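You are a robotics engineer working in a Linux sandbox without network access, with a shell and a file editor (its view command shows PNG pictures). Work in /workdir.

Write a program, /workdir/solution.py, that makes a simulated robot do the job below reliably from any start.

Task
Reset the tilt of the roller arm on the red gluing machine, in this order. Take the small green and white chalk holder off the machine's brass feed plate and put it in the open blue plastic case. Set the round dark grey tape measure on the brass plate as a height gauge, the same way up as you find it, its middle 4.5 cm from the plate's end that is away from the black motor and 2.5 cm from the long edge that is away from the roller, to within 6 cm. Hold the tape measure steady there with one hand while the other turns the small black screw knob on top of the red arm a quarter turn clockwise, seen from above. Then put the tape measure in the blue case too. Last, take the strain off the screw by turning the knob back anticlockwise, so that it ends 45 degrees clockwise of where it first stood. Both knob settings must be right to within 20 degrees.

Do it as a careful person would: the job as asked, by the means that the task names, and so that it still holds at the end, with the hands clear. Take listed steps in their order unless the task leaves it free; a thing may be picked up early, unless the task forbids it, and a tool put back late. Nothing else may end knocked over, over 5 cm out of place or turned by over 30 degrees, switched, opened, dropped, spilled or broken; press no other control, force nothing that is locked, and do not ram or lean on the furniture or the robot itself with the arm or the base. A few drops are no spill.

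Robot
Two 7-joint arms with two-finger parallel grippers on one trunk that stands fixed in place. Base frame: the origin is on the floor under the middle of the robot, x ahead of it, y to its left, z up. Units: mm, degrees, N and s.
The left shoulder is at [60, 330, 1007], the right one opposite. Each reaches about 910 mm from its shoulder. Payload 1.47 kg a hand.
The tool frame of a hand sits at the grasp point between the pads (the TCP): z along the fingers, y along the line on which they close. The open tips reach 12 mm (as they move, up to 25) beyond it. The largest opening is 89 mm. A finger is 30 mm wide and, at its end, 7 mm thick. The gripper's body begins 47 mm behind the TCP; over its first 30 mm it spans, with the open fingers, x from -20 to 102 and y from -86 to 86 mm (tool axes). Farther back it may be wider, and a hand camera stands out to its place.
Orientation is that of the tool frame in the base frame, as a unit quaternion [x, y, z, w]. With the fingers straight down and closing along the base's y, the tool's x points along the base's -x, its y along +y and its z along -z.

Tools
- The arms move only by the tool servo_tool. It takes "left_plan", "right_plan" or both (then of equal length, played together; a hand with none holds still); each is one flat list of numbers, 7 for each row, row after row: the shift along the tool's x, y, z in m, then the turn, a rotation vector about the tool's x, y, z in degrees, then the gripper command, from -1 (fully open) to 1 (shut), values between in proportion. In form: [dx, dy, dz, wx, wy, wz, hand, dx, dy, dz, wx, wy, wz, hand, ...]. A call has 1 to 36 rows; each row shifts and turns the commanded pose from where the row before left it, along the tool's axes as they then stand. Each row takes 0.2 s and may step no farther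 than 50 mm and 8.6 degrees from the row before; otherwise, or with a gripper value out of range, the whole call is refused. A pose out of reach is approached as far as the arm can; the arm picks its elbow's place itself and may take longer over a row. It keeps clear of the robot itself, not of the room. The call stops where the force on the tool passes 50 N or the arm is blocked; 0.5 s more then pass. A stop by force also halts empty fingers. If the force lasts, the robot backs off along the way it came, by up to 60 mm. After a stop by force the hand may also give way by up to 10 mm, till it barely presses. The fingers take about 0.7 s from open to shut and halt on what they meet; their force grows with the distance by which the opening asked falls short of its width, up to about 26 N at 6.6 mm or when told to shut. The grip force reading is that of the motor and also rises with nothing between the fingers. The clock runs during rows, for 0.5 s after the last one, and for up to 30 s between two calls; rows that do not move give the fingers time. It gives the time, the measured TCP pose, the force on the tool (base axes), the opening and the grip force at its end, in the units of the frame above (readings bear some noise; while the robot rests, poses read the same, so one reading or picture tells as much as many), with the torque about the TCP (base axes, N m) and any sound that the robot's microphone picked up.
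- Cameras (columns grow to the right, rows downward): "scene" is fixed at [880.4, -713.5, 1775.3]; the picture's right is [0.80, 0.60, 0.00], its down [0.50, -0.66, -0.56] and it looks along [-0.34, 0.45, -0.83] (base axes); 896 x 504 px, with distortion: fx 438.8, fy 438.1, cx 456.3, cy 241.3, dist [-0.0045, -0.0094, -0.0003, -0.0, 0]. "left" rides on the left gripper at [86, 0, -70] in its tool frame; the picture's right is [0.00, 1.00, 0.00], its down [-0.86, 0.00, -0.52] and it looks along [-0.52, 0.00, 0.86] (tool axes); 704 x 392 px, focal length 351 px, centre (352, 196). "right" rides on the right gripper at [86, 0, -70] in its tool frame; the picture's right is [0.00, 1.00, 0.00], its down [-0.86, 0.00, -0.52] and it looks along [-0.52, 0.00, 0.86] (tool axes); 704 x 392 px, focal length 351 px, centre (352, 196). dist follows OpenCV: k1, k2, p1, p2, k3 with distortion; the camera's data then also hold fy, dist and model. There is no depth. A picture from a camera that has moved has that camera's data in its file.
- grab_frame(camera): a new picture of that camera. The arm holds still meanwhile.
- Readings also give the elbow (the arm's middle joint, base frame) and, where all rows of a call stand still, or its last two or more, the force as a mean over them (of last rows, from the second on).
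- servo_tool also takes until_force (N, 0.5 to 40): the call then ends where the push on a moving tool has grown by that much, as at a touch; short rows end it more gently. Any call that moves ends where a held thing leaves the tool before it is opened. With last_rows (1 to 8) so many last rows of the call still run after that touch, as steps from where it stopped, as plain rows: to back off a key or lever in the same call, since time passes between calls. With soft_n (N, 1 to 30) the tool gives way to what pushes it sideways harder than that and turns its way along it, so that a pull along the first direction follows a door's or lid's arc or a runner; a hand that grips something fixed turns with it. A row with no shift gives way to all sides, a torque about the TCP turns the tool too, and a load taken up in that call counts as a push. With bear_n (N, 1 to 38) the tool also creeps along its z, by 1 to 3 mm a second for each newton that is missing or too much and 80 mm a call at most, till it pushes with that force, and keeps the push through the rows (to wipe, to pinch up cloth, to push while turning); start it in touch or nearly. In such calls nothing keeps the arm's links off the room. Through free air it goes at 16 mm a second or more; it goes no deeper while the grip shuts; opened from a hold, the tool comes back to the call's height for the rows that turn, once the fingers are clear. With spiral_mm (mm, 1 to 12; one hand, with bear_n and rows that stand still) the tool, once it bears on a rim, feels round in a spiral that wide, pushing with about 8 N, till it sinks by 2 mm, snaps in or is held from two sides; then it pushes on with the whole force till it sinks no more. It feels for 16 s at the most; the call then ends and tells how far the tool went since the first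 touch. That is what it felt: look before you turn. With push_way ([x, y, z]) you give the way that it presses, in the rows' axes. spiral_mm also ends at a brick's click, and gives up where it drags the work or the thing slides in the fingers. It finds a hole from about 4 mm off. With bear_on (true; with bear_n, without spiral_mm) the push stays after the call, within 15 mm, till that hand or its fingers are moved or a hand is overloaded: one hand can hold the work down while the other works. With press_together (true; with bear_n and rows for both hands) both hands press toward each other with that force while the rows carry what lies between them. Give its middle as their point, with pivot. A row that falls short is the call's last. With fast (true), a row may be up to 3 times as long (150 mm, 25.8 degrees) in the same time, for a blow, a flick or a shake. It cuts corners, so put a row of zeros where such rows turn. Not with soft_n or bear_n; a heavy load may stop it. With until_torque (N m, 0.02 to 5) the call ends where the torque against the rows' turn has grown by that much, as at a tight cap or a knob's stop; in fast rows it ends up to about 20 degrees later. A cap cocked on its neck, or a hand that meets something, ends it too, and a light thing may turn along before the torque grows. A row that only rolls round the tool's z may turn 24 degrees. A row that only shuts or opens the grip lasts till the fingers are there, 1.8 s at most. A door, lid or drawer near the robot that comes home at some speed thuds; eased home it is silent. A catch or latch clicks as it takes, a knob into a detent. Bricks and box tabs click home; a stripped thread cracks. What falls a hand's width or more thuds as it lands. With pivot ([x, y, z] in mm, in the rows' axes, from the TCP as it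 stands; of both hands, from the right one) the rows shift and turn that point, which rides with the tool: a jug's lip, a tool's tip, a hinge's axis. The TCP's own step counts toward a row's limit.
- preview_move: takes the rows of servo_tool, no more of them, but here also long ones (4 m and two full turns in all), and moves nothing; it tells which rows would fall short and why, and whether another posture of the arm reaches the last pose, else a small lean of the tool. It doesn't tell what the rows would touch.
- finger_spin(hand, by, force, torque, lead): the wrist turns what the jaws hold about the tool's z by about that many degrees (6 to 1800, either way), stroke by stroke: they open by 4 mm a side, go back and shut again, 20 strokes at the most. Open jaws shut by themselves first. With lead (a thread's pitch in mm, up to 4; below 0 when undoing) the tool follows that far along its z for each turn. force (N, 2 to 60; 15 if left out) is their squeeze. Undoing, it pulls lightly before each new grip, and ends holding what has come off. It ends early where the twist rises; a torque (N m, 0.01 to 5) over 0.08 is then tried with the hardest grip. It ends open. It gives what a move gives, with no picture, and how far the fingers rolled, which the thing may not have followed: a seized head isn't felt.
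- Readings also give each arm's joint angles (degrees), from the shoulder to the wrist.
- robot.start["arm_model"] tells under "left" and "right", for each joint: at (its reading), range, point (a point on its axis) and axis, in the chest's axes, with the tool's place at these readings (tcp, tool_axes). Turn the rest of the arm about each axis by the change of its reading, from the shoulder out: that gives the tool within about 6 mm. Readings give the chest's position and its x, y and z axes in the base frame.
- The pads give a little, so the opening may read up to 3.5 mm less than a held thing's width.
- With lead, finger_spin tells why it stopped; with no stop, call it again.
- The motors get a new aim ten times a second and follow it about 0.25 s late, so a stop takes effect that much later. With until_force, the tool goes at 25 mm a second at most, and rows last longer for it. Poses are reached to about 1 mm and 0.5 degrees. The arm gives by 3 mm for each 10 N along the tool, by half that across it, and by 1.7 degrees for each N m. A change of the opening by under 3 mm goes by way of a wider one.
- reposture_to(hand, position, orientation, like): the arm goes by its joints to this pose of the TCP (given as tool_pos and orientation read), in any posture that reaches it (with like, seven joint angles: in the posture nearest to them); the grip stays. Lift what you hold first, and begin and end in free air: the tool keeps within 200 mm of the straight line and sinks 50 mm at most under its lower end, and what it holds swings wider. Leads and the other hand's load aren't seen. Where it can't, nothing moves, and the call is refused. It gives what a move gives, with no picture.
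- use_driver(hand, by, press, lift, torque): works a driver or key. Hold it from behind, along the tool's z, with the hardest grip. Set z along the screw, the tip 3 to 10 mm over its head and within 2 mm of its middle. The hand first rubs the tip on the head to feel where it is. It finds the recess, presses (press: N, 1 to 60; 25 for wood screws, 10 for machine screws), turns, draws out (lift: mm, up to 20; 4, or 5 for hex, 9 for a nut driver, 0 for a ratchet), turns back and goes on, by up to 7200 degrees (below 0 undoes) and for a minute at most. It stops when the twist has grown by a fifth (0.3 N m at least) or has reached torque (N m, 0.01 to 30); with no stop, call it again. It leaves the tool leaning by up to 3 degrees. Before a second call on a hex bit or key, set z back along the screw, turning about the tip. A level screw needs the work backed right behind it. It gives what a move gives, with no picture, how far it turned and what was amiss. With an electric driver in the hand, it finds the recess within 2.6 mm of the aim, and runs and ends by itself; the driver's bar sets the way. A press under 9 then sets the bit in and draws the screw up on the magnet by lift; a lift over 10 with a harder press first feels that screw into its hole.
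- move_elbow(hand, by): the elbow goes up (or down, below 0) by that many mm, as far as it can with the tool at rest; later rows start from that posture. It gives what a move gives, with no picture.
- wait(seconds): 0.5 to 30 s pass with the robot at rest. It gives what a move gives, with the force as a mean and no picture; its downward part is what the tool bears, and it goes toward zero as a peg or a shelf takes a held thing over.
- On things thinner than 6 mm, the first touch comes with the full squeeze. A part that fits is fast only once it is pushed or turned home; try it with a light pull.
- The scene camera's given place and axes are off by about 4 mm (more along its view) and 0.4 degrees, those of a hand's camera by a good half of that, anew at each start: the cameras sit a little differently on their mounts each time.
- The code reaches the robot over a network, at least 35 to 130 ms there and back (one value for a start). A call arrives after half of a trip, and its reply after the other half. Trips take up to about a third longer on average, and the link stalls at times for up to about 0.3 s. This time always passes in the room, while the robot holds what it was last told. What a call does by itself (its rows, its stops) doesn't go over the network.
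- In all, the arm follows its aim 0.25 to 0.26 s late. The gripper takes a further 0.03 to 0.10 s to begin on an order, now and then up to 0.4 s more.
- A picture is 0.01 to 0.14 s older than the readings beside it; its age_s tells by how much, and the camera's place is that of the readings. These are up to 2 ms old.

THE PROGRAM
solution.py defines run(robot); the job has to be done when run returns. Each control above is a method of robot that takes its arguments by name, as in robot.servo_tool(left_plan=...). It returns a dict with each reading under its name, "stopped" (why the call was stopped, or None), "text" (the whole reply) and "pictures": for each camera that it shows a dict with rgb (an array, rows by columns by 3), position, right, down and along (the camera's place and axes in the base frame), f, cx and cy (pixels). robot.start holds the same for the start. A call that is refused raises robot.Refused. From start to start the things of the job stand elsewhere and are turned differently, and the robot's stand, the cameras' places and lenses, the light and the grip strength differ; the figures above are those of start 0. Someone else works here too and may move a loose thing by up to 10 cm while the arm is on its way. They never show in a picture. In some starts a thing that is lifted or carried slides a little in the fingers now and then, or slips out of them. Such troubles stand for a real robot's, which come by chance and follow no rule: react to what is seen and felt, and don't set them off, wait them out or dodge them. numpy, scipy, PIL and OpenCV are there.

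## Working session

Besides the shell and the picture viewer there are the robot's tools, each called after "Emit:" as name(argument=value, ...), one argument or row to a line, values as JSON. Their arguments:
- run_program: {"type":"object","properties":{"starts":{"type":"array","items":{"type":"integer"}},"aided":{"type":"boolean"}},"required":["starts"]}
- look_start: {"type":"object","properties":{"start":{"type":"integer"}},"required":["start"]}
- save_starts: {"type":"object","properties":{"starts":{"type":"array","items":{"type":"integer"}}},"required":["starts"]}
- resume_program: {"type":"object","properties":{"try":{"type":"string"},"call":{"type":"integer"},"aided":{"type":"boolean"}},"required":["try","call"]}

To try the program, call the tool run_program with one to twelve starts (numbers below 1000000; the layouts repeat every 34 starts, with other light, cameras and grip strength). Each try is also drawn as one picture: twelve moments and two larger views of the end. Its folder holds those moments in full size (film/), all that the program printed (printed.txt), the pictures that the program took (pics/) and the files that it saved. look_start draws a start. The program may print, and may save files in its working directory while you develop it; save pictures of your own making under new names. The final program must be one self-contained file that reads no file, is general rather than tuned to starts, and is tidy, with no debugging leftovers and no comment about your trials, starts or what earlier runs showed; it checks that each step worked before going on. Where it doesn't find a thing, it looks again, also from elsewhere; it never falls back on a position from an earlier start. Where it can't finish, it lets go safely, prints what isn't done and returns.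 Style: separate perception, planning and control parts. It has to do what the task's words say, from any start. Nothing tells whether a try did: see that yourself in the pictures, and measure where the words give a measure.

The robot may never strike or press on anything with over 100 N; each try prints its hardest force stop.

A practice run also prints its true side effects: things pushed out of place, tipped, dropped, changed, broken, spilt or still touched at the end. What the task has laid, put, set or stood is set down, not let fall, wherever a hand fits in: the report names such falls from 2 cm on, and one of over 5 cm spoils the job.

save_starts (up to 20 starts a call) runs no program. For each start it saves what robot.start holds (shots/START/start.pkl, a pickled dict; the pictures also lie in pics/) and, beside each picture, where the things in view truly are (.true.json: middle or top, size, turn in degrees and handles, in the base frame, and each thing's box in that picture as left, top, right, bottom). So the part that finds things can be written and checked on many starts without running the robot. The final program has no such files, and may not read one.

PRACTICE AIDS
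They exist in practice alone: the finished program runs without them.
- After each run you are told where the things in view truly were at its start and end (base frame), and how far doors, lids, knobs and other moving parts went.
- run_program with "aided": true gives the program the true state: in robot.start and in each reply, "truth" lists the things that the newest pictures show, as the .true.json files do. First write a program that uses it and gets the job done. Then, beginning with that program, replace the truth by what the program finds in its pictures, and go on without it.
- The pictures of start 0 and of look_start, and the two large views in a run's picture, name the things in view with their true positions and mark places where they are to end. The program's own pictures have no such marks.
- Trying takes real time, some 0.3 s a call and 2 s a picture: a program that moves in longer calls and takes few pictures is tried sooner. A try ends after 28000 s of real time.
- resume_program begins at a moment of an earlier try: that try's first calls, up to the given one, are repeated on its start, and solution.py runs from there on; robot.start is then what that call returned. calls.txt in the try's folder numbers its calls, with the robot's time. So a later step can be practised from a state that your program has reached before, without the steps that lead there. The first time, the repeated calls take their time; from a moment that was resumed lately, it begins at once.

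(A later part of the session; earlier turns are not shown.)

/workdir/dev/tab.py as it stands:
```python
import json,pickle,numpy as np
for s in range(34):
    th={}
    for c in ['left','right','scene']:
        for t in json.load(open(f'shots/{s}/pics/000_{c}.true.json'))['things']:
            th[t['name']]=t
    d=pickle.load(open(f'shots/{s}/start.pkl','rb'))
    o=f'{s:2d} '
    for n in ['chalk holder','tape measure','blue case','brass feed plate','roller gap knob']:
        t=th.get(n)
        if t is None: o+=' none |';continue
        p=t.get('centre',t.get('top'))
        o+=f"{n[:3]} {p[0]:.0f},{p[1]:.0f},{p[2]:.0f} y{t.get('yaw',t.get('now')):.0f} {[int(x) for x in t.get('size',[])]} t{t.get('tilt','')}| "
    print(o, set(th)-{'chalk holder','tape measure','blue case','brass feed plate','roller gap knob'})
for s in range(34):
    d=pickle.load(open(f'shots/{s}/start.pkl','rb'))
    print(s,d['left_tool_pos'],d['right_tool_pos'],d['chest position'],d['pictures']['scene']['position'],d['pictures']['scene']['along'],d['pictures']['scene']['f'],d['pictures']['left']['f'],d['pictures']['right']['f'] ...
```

View /workdir/dev/m0.png

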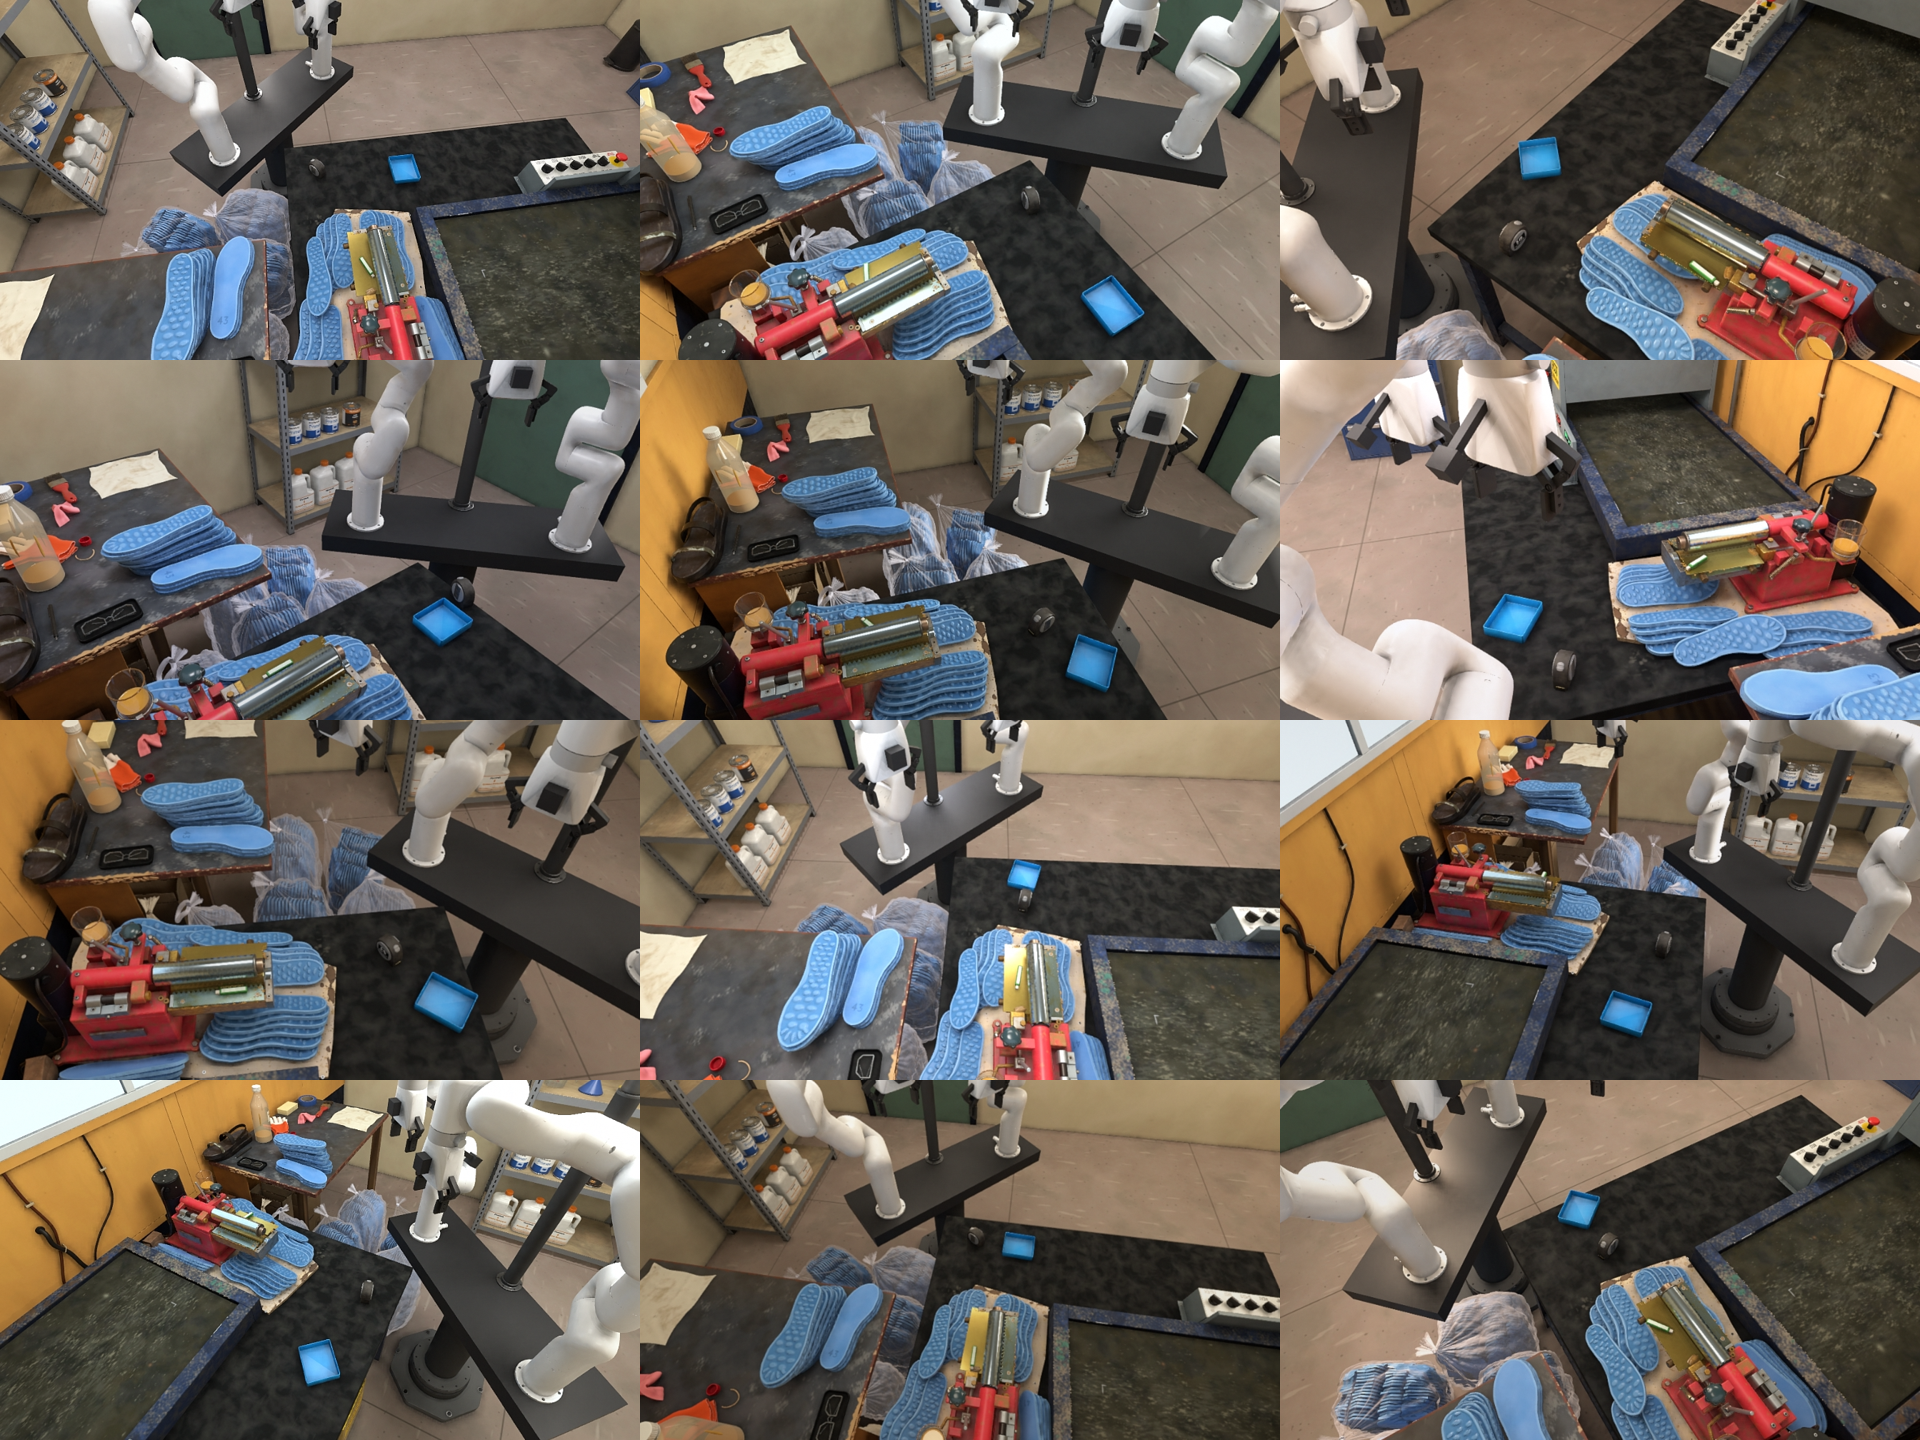

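View /workdir/dev/m1.png

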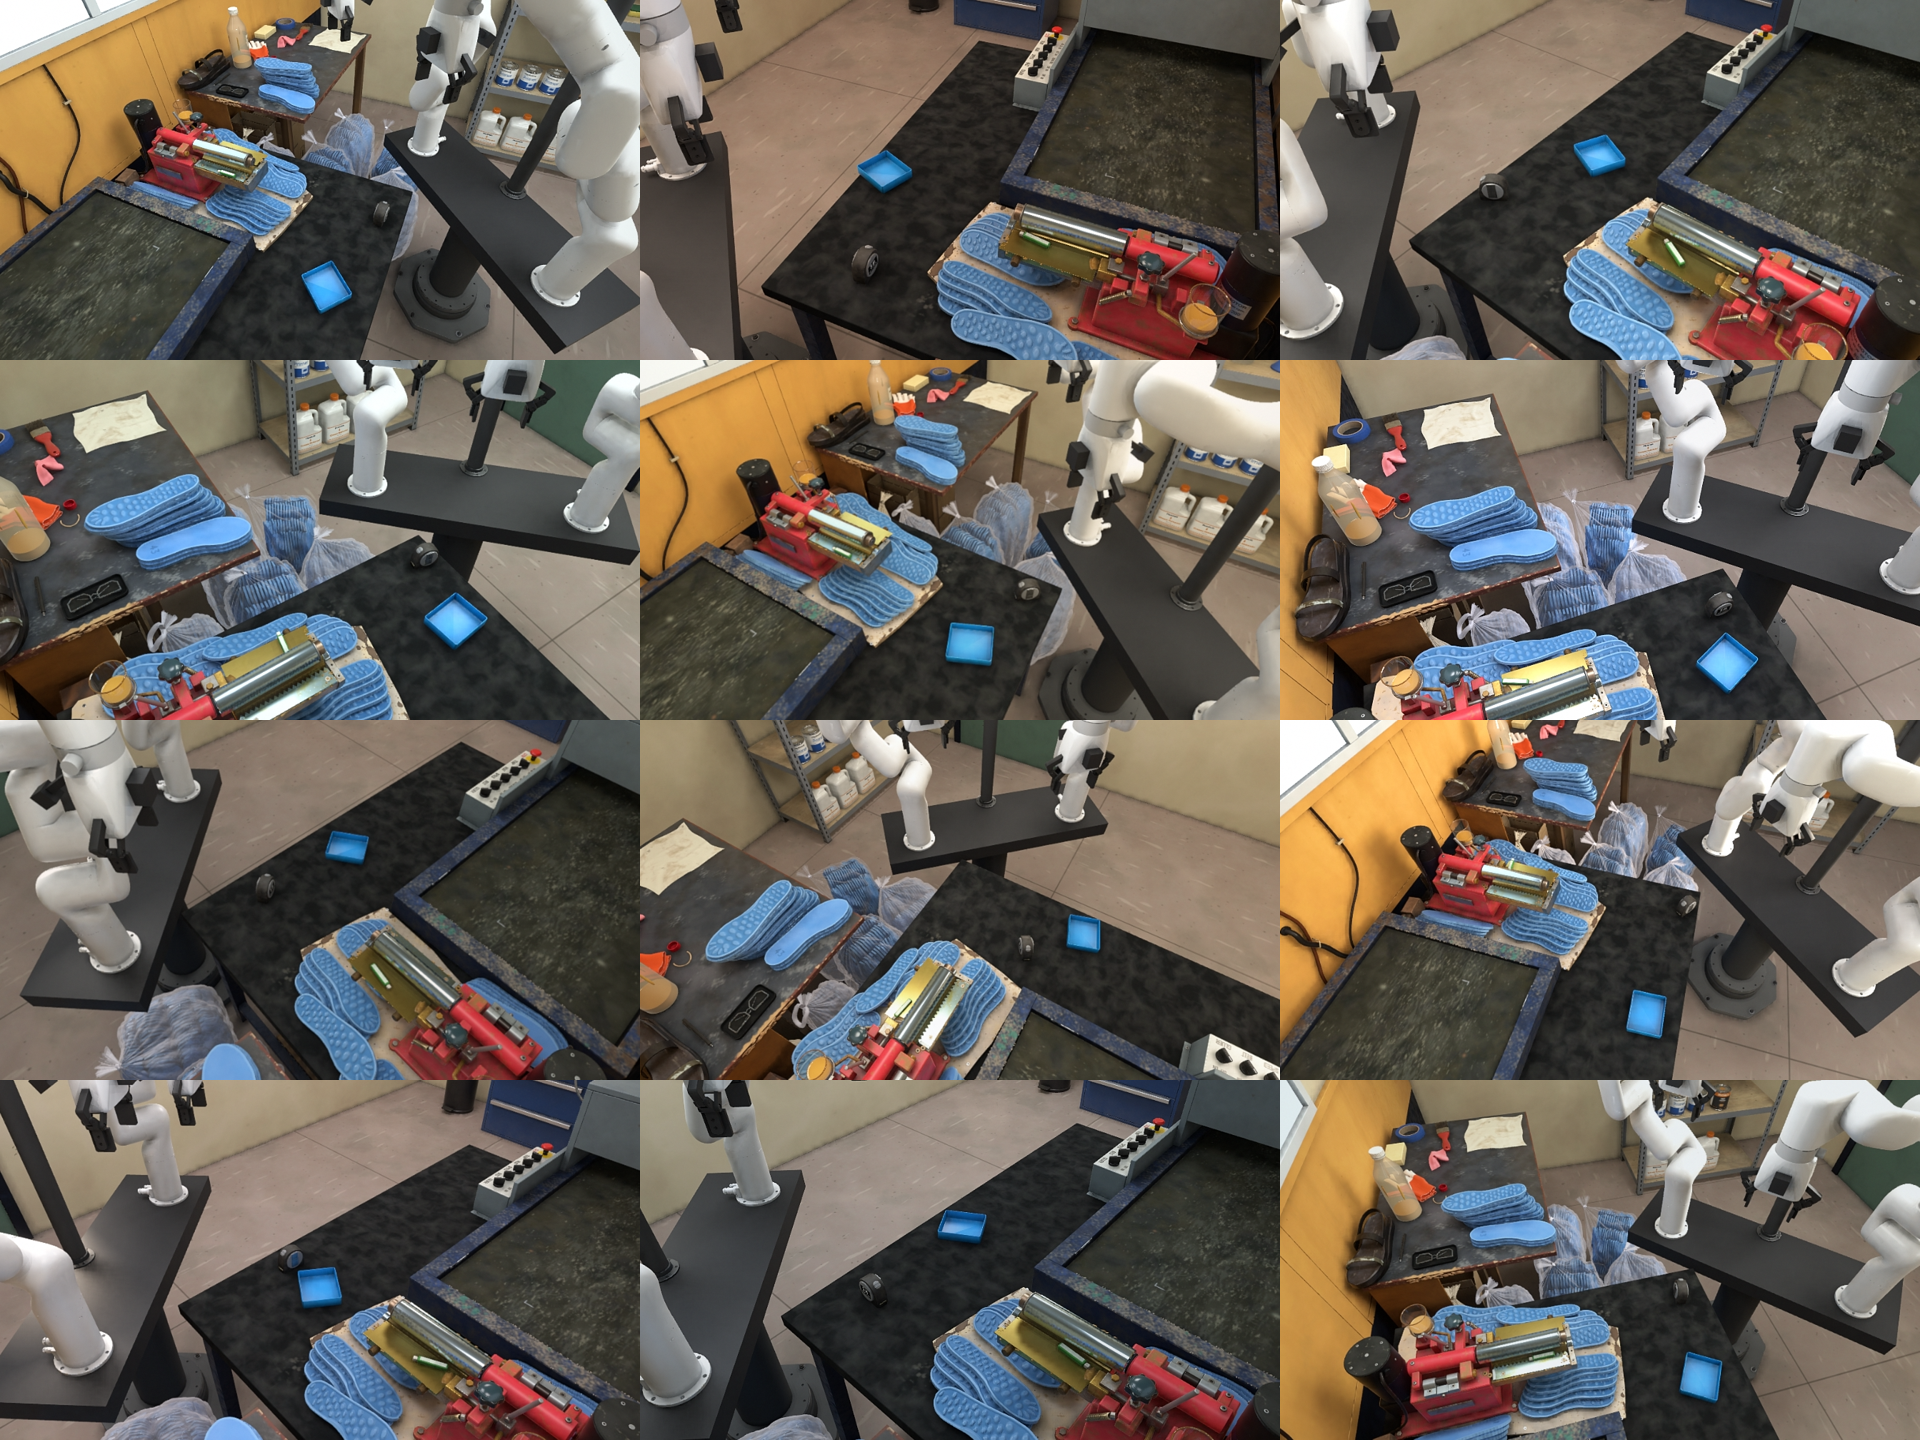

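```bash
cd /workdir; cat > dev/cam.py <<'E'
import numpy as np, json, cv2
def load(path):
    c=json.load(open(path.replace('.png','.json')))
    for k in ['position','right','down','along']: c[k]=np.array(c[k],float)
    c['rgb']=cv2.imread(path)[:,:,::-1].copy()
    return c
def proj(c,P):
    P=np.asarray(P,float); d=P-c['position']
    z=d@c['along']; x=d@c['right']/z; y=d@c['down']/z
    if 'dist' in c:
        k1,k2,p1,p2,k3=c['dist']; r=x*x+y*y; g=1+k1*r+k2*r*r+k3*r**3
        x,y=x*g+2*p1*x*y+p2*(r+2*x*x), y*g+p1*(r+2*y*y)+2*p2*x*y
    return np.stack([c['cx']+c['f']*x,c['cy']+c.get('fy',c['f'])*y],-1)
def ray(c,uv):
    uv=np.asarray(uv,float)
    x=(uv[...,0]-c['cx'])/c['f']; y=(uv[...,1]-c['cy'])/c.get('fy',c['f'])
    if 'dist' in c:
        k1,k2,p1,p2,k3=c['dist']; x0,y0=x,y
        for _ in range(6):
            r=x*x+y*y; g=1+k1*r+k2*r*r+k3*r**3
            x,y=(x0-2*p1*x*y-p2*(r+2*x*x))/g,(y0-p1*(r+2*y*y)-2*p2*x*y)/g
    d=x[...,None]*c['right']+y[...,None]*c['down']+c['along']
    return d/np.linalg.norm(d,axis=-1,keepdims=True)
def onz(c,uv,z):
    d=ray(c,uv); t=(z-c['position'][2])/d[...,2]
    return c['position']+t[...,None]*d
def truth(s):
    th={}
    for c in ['left','right','scene']:
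        for t in json.load(open(f'/workdir/shots/{s}/pics/000_{c}.true.json'))['things']:
            th[t['name']]=t
    return th
E
python3 - <<'E'
import sys; sys.path.insert(0,'/workdir/dev')
from cam import *
ims=[]
for s in [5,2,6,30,13,29]:
    c=load(f'/workdir/shots/{s}/pics/000_scene.png'); t=truth(s)
    p=proj(c,(np.array(t['brass feed plate']['top'])+t['roller gap knob']['centre'])/2).astype(int)
    im=cv2.copyMakeBorder(c['rgb'],200,200,200,200,0)
    im=im[p[1]+200-100:p[1]+200+100,p[0]+200-160:p[0]+200+160]
    ims.append(cv2.resize(im,None,fx=3,fy=3,interpolation=cv2.INTER_CUBIC))
W=np.vstack([np.hstack(ims[i:i+2]) for i in (0,2,4)])
cv2.imwrite('/workdir/dev/z.png',W[:,:,::-1])
E
```

```text
(no output)
```

View /workdir/dev/z.png

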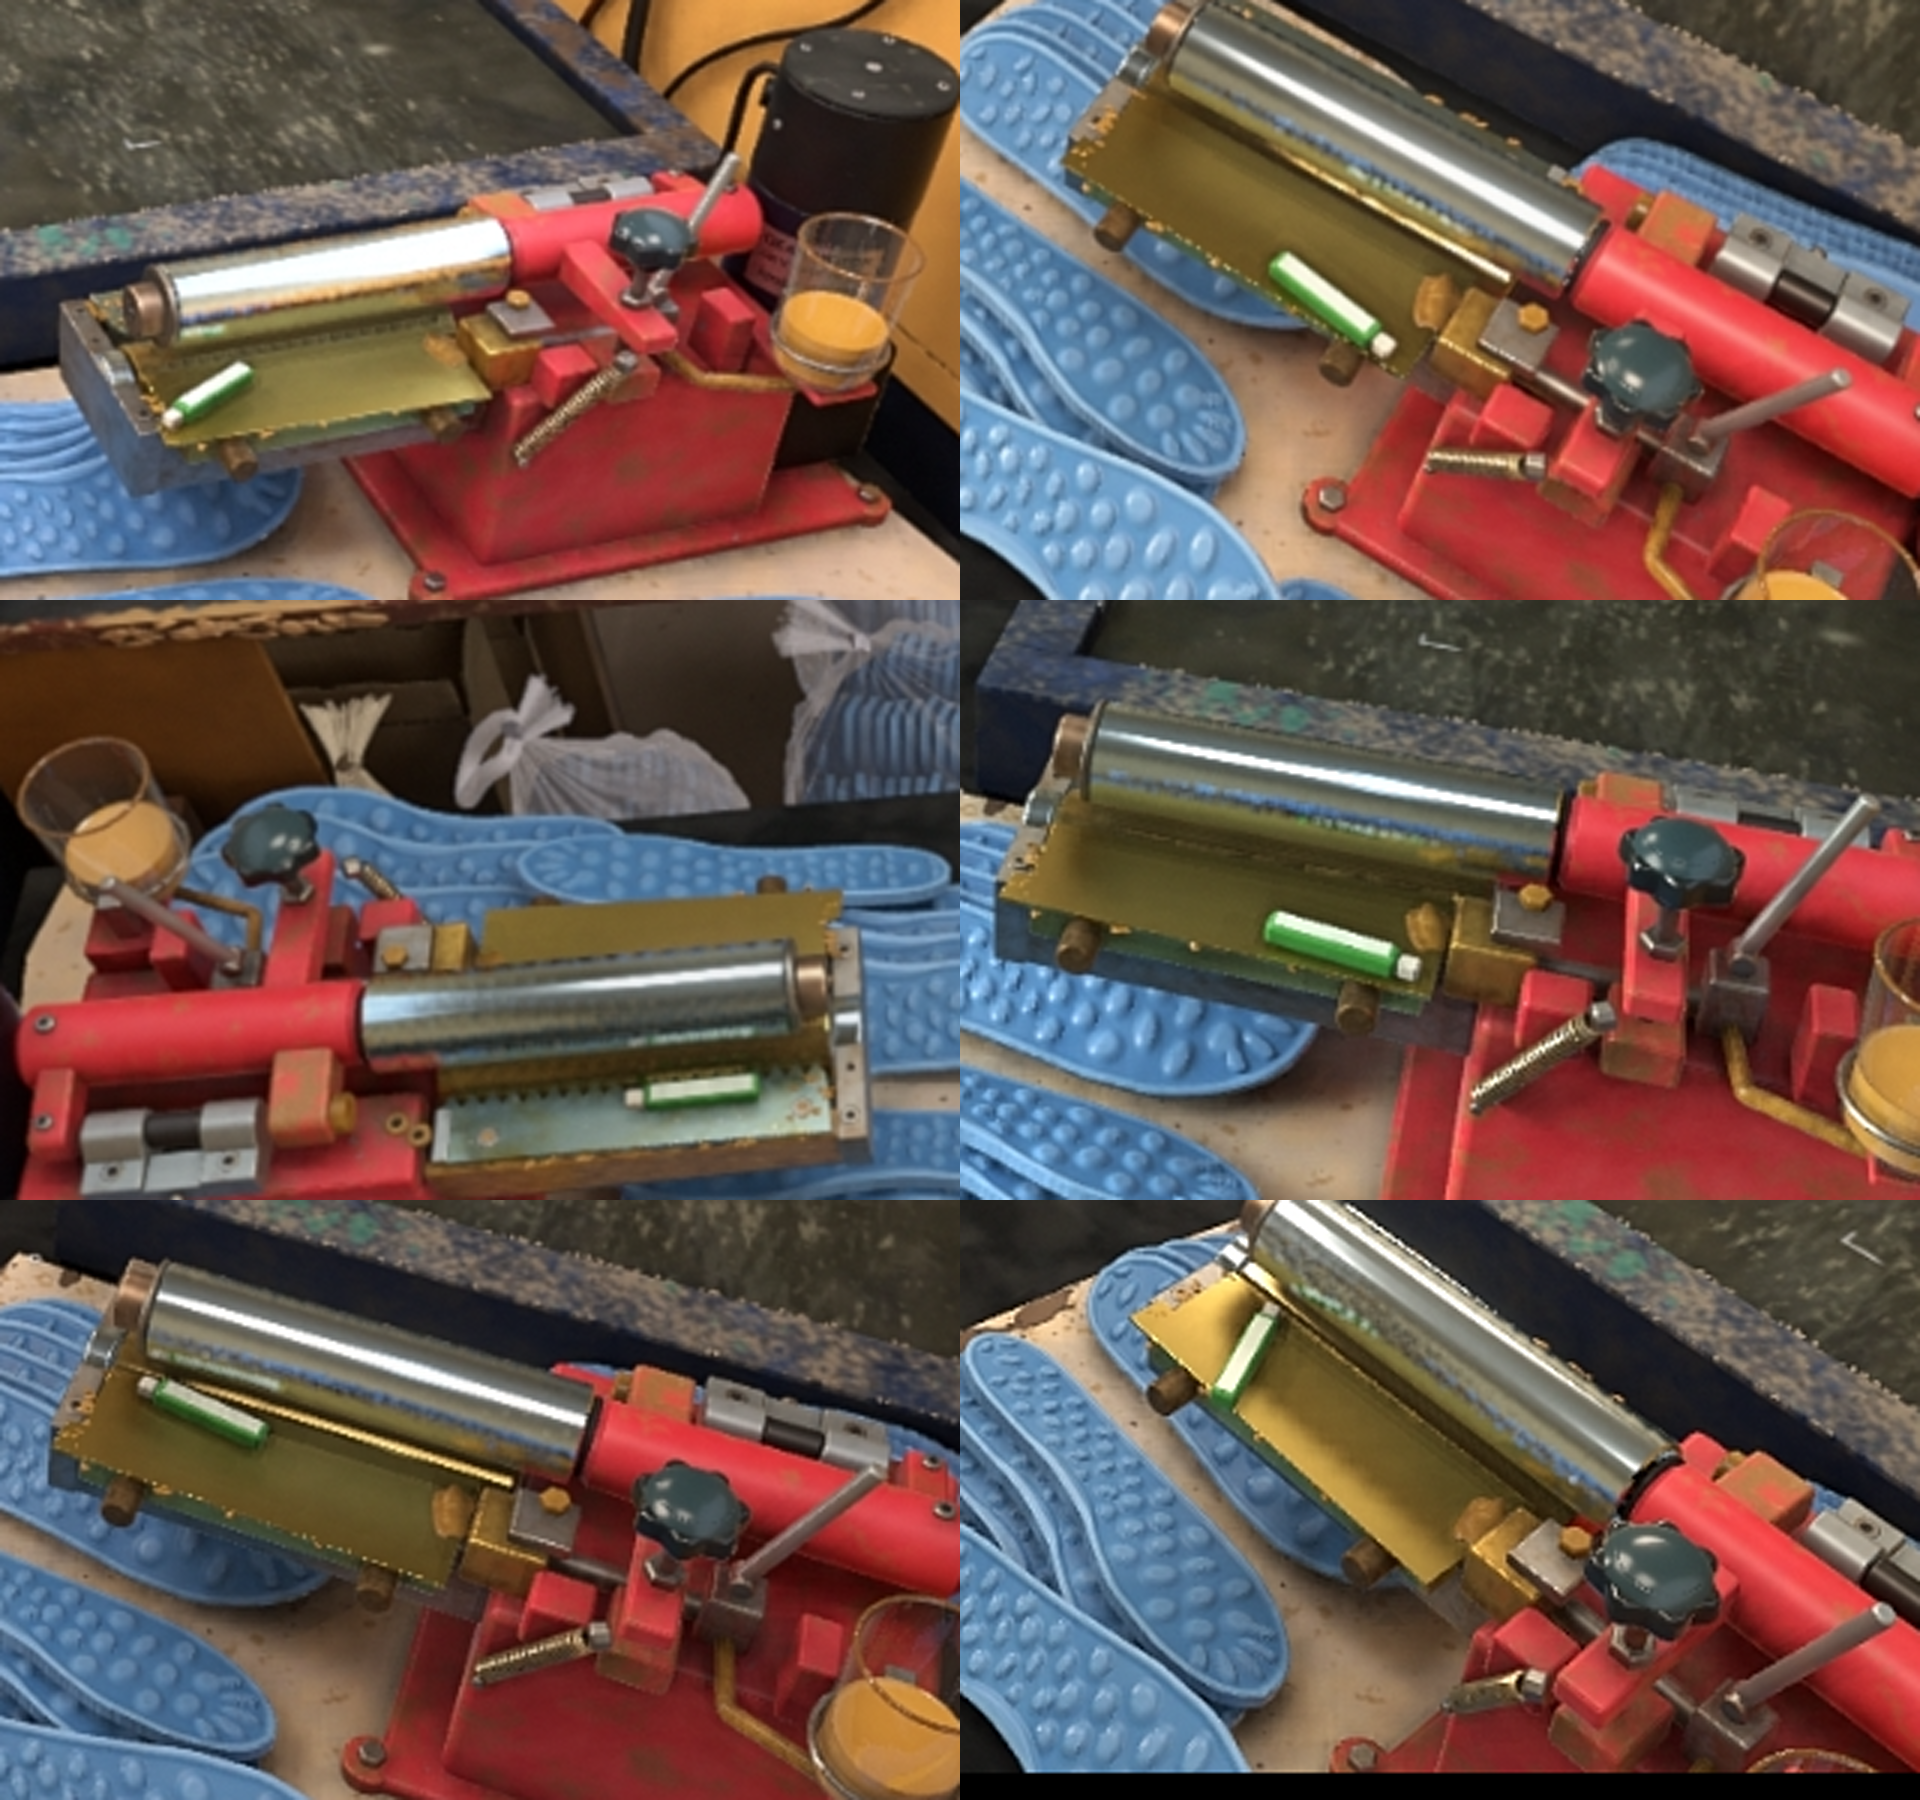

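```bash
cd /workdir; cat > dev/kin.py <<'E'
import numpy as np
from scipy.spatial.transform import Rotation as Rot
from scipy.optimize import least_squares
def rotm(a,t):
    K=np.array([[0,-a[2],a[1]],[a[2],0,-a[0]],[-a[1],a[0],0]])
    return np.eye(3)+np.sin(t)*K+(1-np.cos(t))*K@K
class Arm:
    def __init__(s,start,hand):
        m=start['arm_model'][hand]
        s.at=np.array(m['at']); s.rng=np.array(m['range']); s.pt=np.array(m['point']); s.ax=np.array(m['axis'],float)
        s.ax/=np.linalg.norm(s.ax,axis=1,keepdims=True)
        s.tcp=np.array(m['tcp']); s.R0=Rot.from_matrix(np.array(m['tool_axes']).T).as_matrix()
        s.c=np.array(start['chest position'])
    def fk(s,q,full=False):
        R=np.eye(3); t=s.c.copy(); pts=[]; axs=[]
        for i in range(7):
            pts.append(R@s.pt[i]+t); axs.append(R@s.ax[i])
            Ri=rotm(s.ax[i],np.radians(q[i]-s.at[i]))
            t=t+R@(s.pt[i]-Ri@s.pt[i]); R=R@Ri
        p=R@s.tcp+t; Rt=R@s.R0
        return (p,Rt,np.array(pts),np.array(axs)) if full else (p,Rt)
    def ik(s,p,R,q0,w=0.02):
        q0=np.array(q0,float)
        def f(q):
            pp,RR=s.fk(q)
            return np.r_[pp-p,Rot.from_matrix(R.T@RR).as_rotvec()*300,w*(q-q0)]
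        r=least_squares(f,np.clip(q0,s.rng[:,0]+3,s.rng[:,1]-3),bounds=(s.rng[:,0]+2,s.rng[:,1]-2))
        return r.x,np.linalg.norm(r.fun[:6])
def frame(az,el,roll=0):
    """tool z at azimuth az, el degrees below level; camera on top at roll 0"""
    a,e=np.radians([az,el])
    z=np.array([np.cos(a)*np.cos(e),np.sin(a)*np.cos(e),-np.sin(e)])
    x=np.array([np.cos(a)*np.sin(e),np.sin(a)*np.sin(e),np.cos(e)])
    return np.c_[x,np.cross(z,x),z]@rotm([0,0,1],np.radians(roll))
E
cat > dev/t1.py <<'E'
import pickle,sys
sys.path.insert(0,'dev')
from kin import *
np.set_printoptions(precision=1,suppress=True)
d=pickle.load(open('shots/0/start.pkl','rb'))
for h in ['left','right']:
    A=Arm(d,h)
    print(A.fk(np.zeros(7),True))
    from scipy.optimize import minimize
    sh=A.pt[0]+A.c
    r=minimize(lambda q:-np.linalg.norm(A.fk(q)[0]-sh),[0,50,0,150,0,0,0])
    print(r.x,r.fun)
A=Arm(d,'right')
for el in [20,30,40,45,50,60]:
    for az in [-60,-45,-30,-15,0,15,30]:
        q,e=A.ik(np.array([883,-554,963]),frame(az,el),[-15,40,0,130,0,40,0]); print(el,az,q,round(e,1))
E
python3 dev/t1.py
```

```text
(array([ -40.9,  330. , 1889.4]), array([[-1., -0., -0.],
       [ 0., -1., -0.],
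       [-0., -0.,  1.]]), array([[  60.2,  330. , 1007.1],
       [  60.2,  330. , 1007.1],
       [  60.2,  330. , 1300.1],
       [ 112.7,  330. , 1300.1],
       [  35.1,  330. , 1642.6],
       [  35.1,  330. , 1642.6],
       [ -40.9,  330. , 1739.6]]), array([[ 0.,  0., -1.],
       [ 0.,  1.,  0.],
       [ 0.,  0., -1.],
       [ 0.,  1.,  0.],
       [ 0.,  0., -1.],
       [ 0.,  1.,  0.],
       [ 0.,  0., -1.]]))
[-0.  50.  -0.  22.9 -0.   4.4 -0. ] -907.0521821095049
(array([ -40.9, -330. , 1889.4]), array([[-1., -0., -0.],
       [ 0., -1., -0.],
       [-0., -0.,  1.]]), array([[  60.2, -330. , 1007.1],
       [  60.2, -330. , 1007.1],
       [  60.2, -330. , 1300.1],
       [ 112.7, -330. , 1300.1],
       [  35.1, -330. , 1642.6],
       [  35.1, -330. , 1642.6],
       [ -40.9, -330. , 1739.6]]), array([[ 0.,  0.,  1.],
       [ 0.,  1.,  0.],
       [-0.,  0.,  1.],
       [ 0.,  1., -0.],
       [-0., -0.,  1.],
       [ 0.,  1.,  0.],
       [-0., -0.,  1.]]))
[  4.5  52.8 -63.7  22.9  -0.1   4.4 -59.3] -907.0964518517486
20 -60 [  9.2  75.5 -51.5  38.3 -20.5  39.5  81.6] 0.0
20 -45 [ 18.9  74.4 -63.7  62.4   7.    9.9  58.8] 0.0
20 -30 [ 10.6  65.3 -41.7  68.   19.3  -8.9  22.4] 0.0
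20 -15 [-15.7  57.3   0.6  69.8  -0.4 -17.1  -0.2] 0.0
20 0 [-41.6  65.8  42.9  67.9 -19.4  -8.5 -23.6] 0.0
20 15 [-49.3  74.5  63.8  62.   -6.2  10.5 -59.8] 0.0
20 30 [-39.   75.9  50.7  36.6  21.1  40.8 -81.8] 0.0
30 -60 [  2.5  78.7 -50.4  23.2  -3.9  49.4  67.1] 3.5
30 -45 [ 10.3  65.3 -45.3  56.1  -5.2  20.1  54.7] 0.0
30 -30 [  4.4  59.  -31.9  65.1   4.5   4.1  26.8] 0.0
30 -15 [-15.6  54.5   0.6  67.3  -0.1  -1.7  -0.4] 0.0
30 0 [-35.2  59.2  32.6  65.   -4.4   4.4 -27.7] 0.0
30 15 [-40.7  65.5  45.3  55.7   5.7  20.7 -55.5] 0.0
30 30 [-33.1  78.8  51.3  23.1   3.1  49.7 -67.3] 4.5
40 -60 [  0.4  75.4 -42.1  23.   -0.9  53.6  59.6] 16.4
40 -45 [  0.   64.7 -28.1  42.4  -9.4  35.5  47.4] 0.0
40 -30 [ -3.8  57.6 -19.2  55.7  -3.4  20.7  25.5] 0.0
40 -15 [-15.4  55.1   0.3  58.9   0.1  16.   -0.4] 0.0
40 0 [-26.9  57.8  19.6  55.5   3.6  21.  -26.3] 0.0
40 15 [-30.4  65.1  28.2  41.7   9.7  36.1 -48. ] 0.0
40 30 [-31.   75.4  42.5  23.    0.8  53.8 -60. ] 17.2
45 -60 [ -0.9  73.7 -37.3  23.   -0.6  55.8  56.7] 24.0
45 -45 [ -5.1  72.5 -25.6  23.6  -3.6  48.5  41.5] 1.6
45 -30 [ -7.   59.9 -14.2  47.2  -4.1  30.7  23.3] 0.0
45 -15 [-15.4  57.4   0.2  51.3   0.1  26.2  -0.4] 0.0
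45 0 [-23.6  60.1  14.5  47.    4.3  31.  -24. ] 0.0
45 15 [-25.6  72.7  26.5  23.4   3.   48.8 -41.9] 2.1
45 30 [-29.7  73.8  37.7  22.9   0.5  56.  -57.1] 24.8
50 -60 [ -2.3  72.3 -32.7  23.   -0.5  58.1  54.2] 32.5
50 -45 [ -5.8  71.7 -24.1  23.   -0.7  52.3  38.3] 12.2
50 -30 [-10.2  67.9 -10.4  29.1  -3.6  45.1  20.8] 0.2
50 -15 [-15.3  62.9   0.2  38.3   0.1  38.8  -0.3] 0.1
50 0 [-20.3  68.4  10.7  28.2   3.6  45.7 -21.4] 0.2
50 15 [-24.7  71.7  24.5  23.    0.6  52.5 -38.8] 12.7
50 30 [-28.3  72.3  33.   22.9   0.3  58.3 -54.6] 33.1
60 -60 [ -5.3  69.8 -23.9  22.9  -0.2  62.9  50.1] 51.2
60 -45 [ -8.1  69.5 -17.3  22.9  -0.2  59.   34.4] 35.8
60 -30 [-11.5  69.3  -9.1  23.   -0.2  56.4  17.5] 26.1
60 -15 [-15.3  69.2   0.2  23.   -0.   55.5  -0.3] 22.8
60 0 [-19.1  69.3   9.4  23.    0.1  56.4 -18. ] 26.3
60 15 [-22.5  69.5  17.6  22.9   0.2  59.1 -34.9] 36.2
60 30 [-25.3  69.9  24.2  22.9   0.1  63.  -50.6] 51.7
```

```bash
cd /workdir
cat > dev/e1.py <<'E'
def go(robot,A,hand,p,R,q0):
    q,e=A.ik(np.array(p,float),R,q0)
    print(hand,np.round(p),'ik',np.round(q),round(e,1))
    if e>1: return None
    try:
        r=robot.reposture_to(hand=hand,position=[float(x) for x in p],orientation=[float(x) for x in Rot.from_matrix(R).as_quat()],like=[float(x) for x in q])
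    except robot.Refused as ex:
        print('refused',ex); return None
    print(r['time'],r['stopped'],r[hand+'_tool_pos'],r[hand+'_joint angles'])
    return r
def run(robot):
    AR=Arm(robot.start,'right'); AL=Arm(robot.start,'left')
    qr=[-15,30,0,80,0,0,0]; ql=[45,30,0,80,0,0,0]
    r=go(robot,AR,'right',[600,-420,1150],frame(-15,45),qr); print(r['text'])
    r=robot.grab_frame(camera='right'); print(r['text'])
    for p,az,el in [([740,-440,1100],-15,45),([820,-520,1090],-15,35),([800,-380,1060],-10,40),([760,-400,1000],-15,40),([700,-480,980],0,15),([780,-530,1000],-15,10),([640,-370,930],-10,0),([700,-280,1000],-40,15)]:
        if go(robot,AR,'right',p,frame(az,el),qr): robot.grab_frame(camera='right')
    go(robot,AR,'right',[550,-480,1150],frame(-15,45),qr)
    for p,az,el,ro in [([412,-163,900],-50,80,0),([412,-163,830],-50,80,0),([412,-100,800],-90,50,0),([380,-140,800],-10,60,0),([640,50,850],-20,70,0),([600,-250,1000],-45,20,0),([660,-310,950],-45,15,0)]:
        if go(robot,AL,'left',p,frame(az,el,ro),ql): robot.grab_frame(camera='left')
    robot.grab_frame(camera='scene')
    print(robot.preview_move(left_plan=[0,0,.01,0,0,0,-1]*8)['text'])
E
cat dev/kin.py dev/e1.py > solution.py
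```

```text
(no output)
```

Emit:
run_program(
  starts=[0],
  aided=true,
)

```text
start 0: the program ran to its end; ended at 41 s after 35 calls; force stops 0; side effects: none; picture: runs/003_start0/film.png
truly, at the start (base frame, mm): chalk holder middle [798.0, -420.0, 887.0], turned -22.0 degrees; blue case top [685.0, 55.0, 724.0], turned 44.0 degrees; tape measure middle [412.0, -163.0, 753.0], turned 173.0 degrees; brass feed plate top [779.0, -416.0, 881.0], turned -135.0 degrees; roller gap knob middle [883.0, -554.0, 963.0], turned to -0.0 degrees (shut -180.0, open 540.0)
truly, at the end (base frame, mm): chalk holder middle [798.0, -420.0, 887.0], turned -22.0 degrees; blue case top [685.0, 55.0, 724.0], turned 44.0 degrees; tape measure middle [545.0, -55.0, 753.0], turned -177.0 degrees; brass feed plate top [779.0, -416.0, 881.0], turned -135.0 degrees; roller gap knob middle [883.0, -554.0, 963.0], turned to -0.0 degrees (shut -180.0, open 540.0); pressure roller middle [830.0, -397.0, 912.0], turned to 0.0 degrees (shut 0.0, open 360.0); glue roller middle [820.0, -387.0, 859.0], turned to 0.0 degrees (shut 0.0, open 360.0); size 41 left insole middle [691.0, -371.0, 752.0]; size 41 left insole middle [676.0, -385.0, 750.0]; size 41 right insole middle [761.0, -307.0, 756.0]; size 41 right insole middle [769.0, -293.0, 754.0]; size 41 left insole middle [666.0, -404.0, 744.0]; size 41 right insole middle [785.0, -286.0, 753.0]; size 41 left insole middle [660.0, -433.0, 736.0]; size 41 right insole middle [804.0, -281.0, 751.0]; size 41 right insole middle [822.0, -274.0, 747.0]
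truly, parts that move: roller gap knob turns from -180 (shut) to 540 (open) degrees: -0 at the start, -0 to -0 on the way, -0 at the end; pressure roller turns from 0 (shut) to 360 (open) degrees: 0 at the start, 0 to 0 on the way, 0 at the end; glue roller turns from 0 (shut) to 360 (open) degrees: 0 at the start, 0 to 0 on the way, 0 at the end; glue valve turns from 65 (shut) to 0 (open) degrees: 65 at the start, 65 to 65 on the way, 65 at the end; gap screw slides from -3 (shut) to 7 (open) mm: -0 at the start, -0 to -0 on the way, -0 at the end; pressure arm turns from 0 (shut) to 14 (open) degrees: -0 at the start, -0 to -0 on the way, -0 at the end
0, 0.0], [0.0, 1.0, 0.0], [0.0, 0.0, 1.0]]
taken
right [ 740 -440 1100] ik [ -7.  13.  -2. 100. -10.  23.  14.] 0.0
5.4 None [740.5, -439.8, 1099.6] [-7.2, 12.7, -1.6, 99.7, -10.4, 23.1, 14.3]
right [ 820 -520 1090] ik [-13.  30.  -2.  83.  -1.  12.   2.] 0.0
6.6 None [819.7, -519.8, 1090.7] [-12.7, 30.1, -1.7, 83.0, -1.0, 12.1, 2.4]
right [ 800 -380 1060] ik [  3.  24.  -8.  94. -10.  13.  16.] 0.0
8.6 None [799.8, -380.9, 1060.3] [4.0, 23.9, -9.2, 94.2, -8.4, 12.6, 14.6]
right [ 760 -400 1000] ik [ 18.  23. -26. 109.  -7.   1.  20.] 0.0
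10.7 None [760.2, -399.9, 1000.1] [17.3, 22.8, -25.4, 108.3, -7.1, 1.9, 20.0]
right [ 700 -480  980] ik [-29.  29.   6. 123. -30. -49.  11.] 0.0
12.7 None [700.2, -479.0, 980.4] [-28.4, 29.0, 5.6, 123.2, -29.8, -48.8, 11.5]
right [ 780 -530 1000] ik [-16.  40.   0. 105.  -1. -44.   1.] 0.0
14.2 None [780.1, -530.5, 999.5] [-16.6, 39.5, 0.8, 104.4, -1.4, -43.8, 0.1]
right [ 640 -370  930] ik [ -3.  42.   4. 134.  10. -86.  -3.] 0.0
16.7 None [640.2, -370.8, 929.7] [-3.0, 42.0, 3.8, 133.8, 9.7, -86.2, -3.1]
right [ 700 -280 1000] ik [ 18.  18.   2. 112. -98.  57. 128.] 0.0
20.7 None [699.9, -281.0, 1000.2] [18.8, 18.1, 0.4, 111.8, -98.2, 57.1, 128.0]
right [ 550 -480 1150] ik [-15. -23.  -2. 130.   2.  28.  -3.] 0.0
24.1 None [549.9, -480.6, 1149.6] [-14.7, -23.0, -2.4, 130.0, 1.4, 28.0, -3.3]
left [ 412 -163  900] ik [ 52.  23.   3. 102.  -3.  46.   6.] 0.0
27.5 None [411.6, -163.1, 900.0] [53.0, 22.6, 2.0, 101.5, -2.2, 46.0, 6.1]
left [ 412 -163  830] ik [ 53.  29.   2. 105.  -3.  37.   7.] 0.0
28.6 None [411.7, -163.2, 829.8] [52.8, 28.7, 2.1, 104.8, -3.0, 36.8, 6.7]
left [ 412 -100  800] ik [-16.  45.  56. 131. -28.   0. -38.] 0.0
30.9 None [410.8, -100.1, 800.6] [-15.3, 45.0, 55.7, 131.1, -27.0, 0.5, -38.7]
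left [ 380 -140  800] ik [108.  36. -48. 123.   3.  14.  57.] 0.0
34.8 None [380.0, -140.6, 800.0] [108.2, 36.4, -48.2, 123.1, 1.7, 14.6, 58.6]
left [640  50 850] ik [ 34.  29.  -9. 105.   4.  26.   4.] 0.0
37.1 None [640.2, 49.9, 850.3] [34.6, 29.4, -9.3, 104.6, 5.0, 26.6, 3.0]
left [ 600 -250 1000] ik [ 51.  41.  -4.  92.   5. -23.  -1.] 0.0
39.1 None [600.0, -250.3, 1000.3] [52.7, 41.4, -6.9, 92.1, 1.9, -23.1, 3.4]
left [ 660 -310  950] ik [ 50.  68.  -5.  56.   5. -19.   1.] 0.0
40.7 None [660.0, -309.9, 950.5] [50.5, 68.2, -7.2, 55.8, 3.2, -18.4, 4.3]
left hand would fall short: row 3, 4, 5, 6, 7, 8 (row 3: the arm is stretched; short by 4.0 mm and 0.0 degrees; no clear posture reaches the last pose from here)
```

```bash
cd /workdir; ls runs/003_start0 runs/003_start0/pics | head -100 | tr '\n' ' '; head -30 runs/003_start0/printed.txt; cat runs/003_start0/calls.txt | cut -c1-150 | head -8
```

```text
runs/003_start0: calls.txt film film.png pics printed.txt solution.py  runs/003_start0/pics: 000_left.json 000_left.png 000_right.json 000_right.png 000_scene.json 000_scene.png 002_right.json 002_right.png 005_right.json 005_right.png 007_right.json 007_right.png 009_right.json 009_right.png 012_right.json 012_right.png 014_right.json 014_right.png 016_right.json 016_right.png 019_right.json 019_right.png 021_right.json 021_right.png 025_left.json 025_left.png 027_left.json 027_left.png 030_left.json 030_left.png 032_left.json 032_left.png 035_left.json 035_left.png 037_left.json 037_left.png 039_left.json 039_left.png 040_scene.json 040_scene.png right [ 600 -420 1150] ik [-16. -16.   6. 124.  -6.  27.  10.] 0.0
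3.8 None [599.9, -420.2, 1150.2] [-14.9, -16.1, 5.7, 123.9, -6.4, 27.4, 10.6]
time: 3.8
left_tool_pos: [320.4, 5.0, 1196.0]
left_orientation: [0.0, 1.0, 0.0, 0.0]
left_wrist_force: [-0.6, -0.6, -1.0]
left_moment: [-0.01, 0.0, 0.0]
left_opening: 88.5
left_grip_force: 0.0
left_joint angles: [45.7, -6.8, 5.0, 86.2, 0.6, 100.5, -129.2]
left_elbow: [70.1, 316.0, 1304.3]
right_tool_pos: [599.9, -420.2, 1150.2]
right_orientation: [0.916, -0.12, 0.379, 0.051]
right_wrist_force: [-0.5, 0.6, -0.2]
right_moment: [-0.02, 0.01, 0.0]
right_opening: 88.8
right_grip_force: 0.1
right_joint angles: [-14.9, -16.1, 5.7, 123.9, -6.4, 27.4, 10.6]
right_elbow: [32.4, -317.7, 1304.6]
chest position: [0.2, 0.0, 1007.1]
chest axes: [[1.0, 0.0, 0.0], [0.0, 1.0, 0.0], [0.0, 0.0, 1.0]]
taken
right [ 740 -440 1100] ik [ -7.  13.  -2. 100. -10.  23.  14.] 0.0
5.4 None [740.5, -439.8, 1099.6] [-7.2, 12.7, -1.6, 99.7, -10.4, 23.1, 14.3]
right [ 820 -520 1090] ik [-13.  30.  -2.  83.  -1.  12.   2.] 0.0
6.6 None [819.7, -519.8, 1090.7] [-12.7, 30.1, -1.7, 83.0, -1.0, 12.1, 2.4]
right [ 800 -380 1060] ik [  3.  24.  -8.  94. -10.  13.  16.] 0.0
8.6 None [799.8, -380.9, 1060.3] [4.0, 23.9, -9.2, 94.2, -8.4, 12.6, 14.6]
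right [ 760 -400 1000] ik [ 18.  23. -26. 109.  -7.   1.  20.] 0.0
10.7 None [760.2, -399.9, 1000.1] [17.3, 22.8, -25.4, 108.3, -7.1, 1.9, 20.0]
1 3.8 s reposture_to
2 3.8 s grab_frame
3 5.4 s reposture_to
4 5.4 s grab_frame
5 6.6 s reposture_to
6 6.6 s grab_frame
7 8.6 s reposture_to
8 8.6 s grab_frame
```

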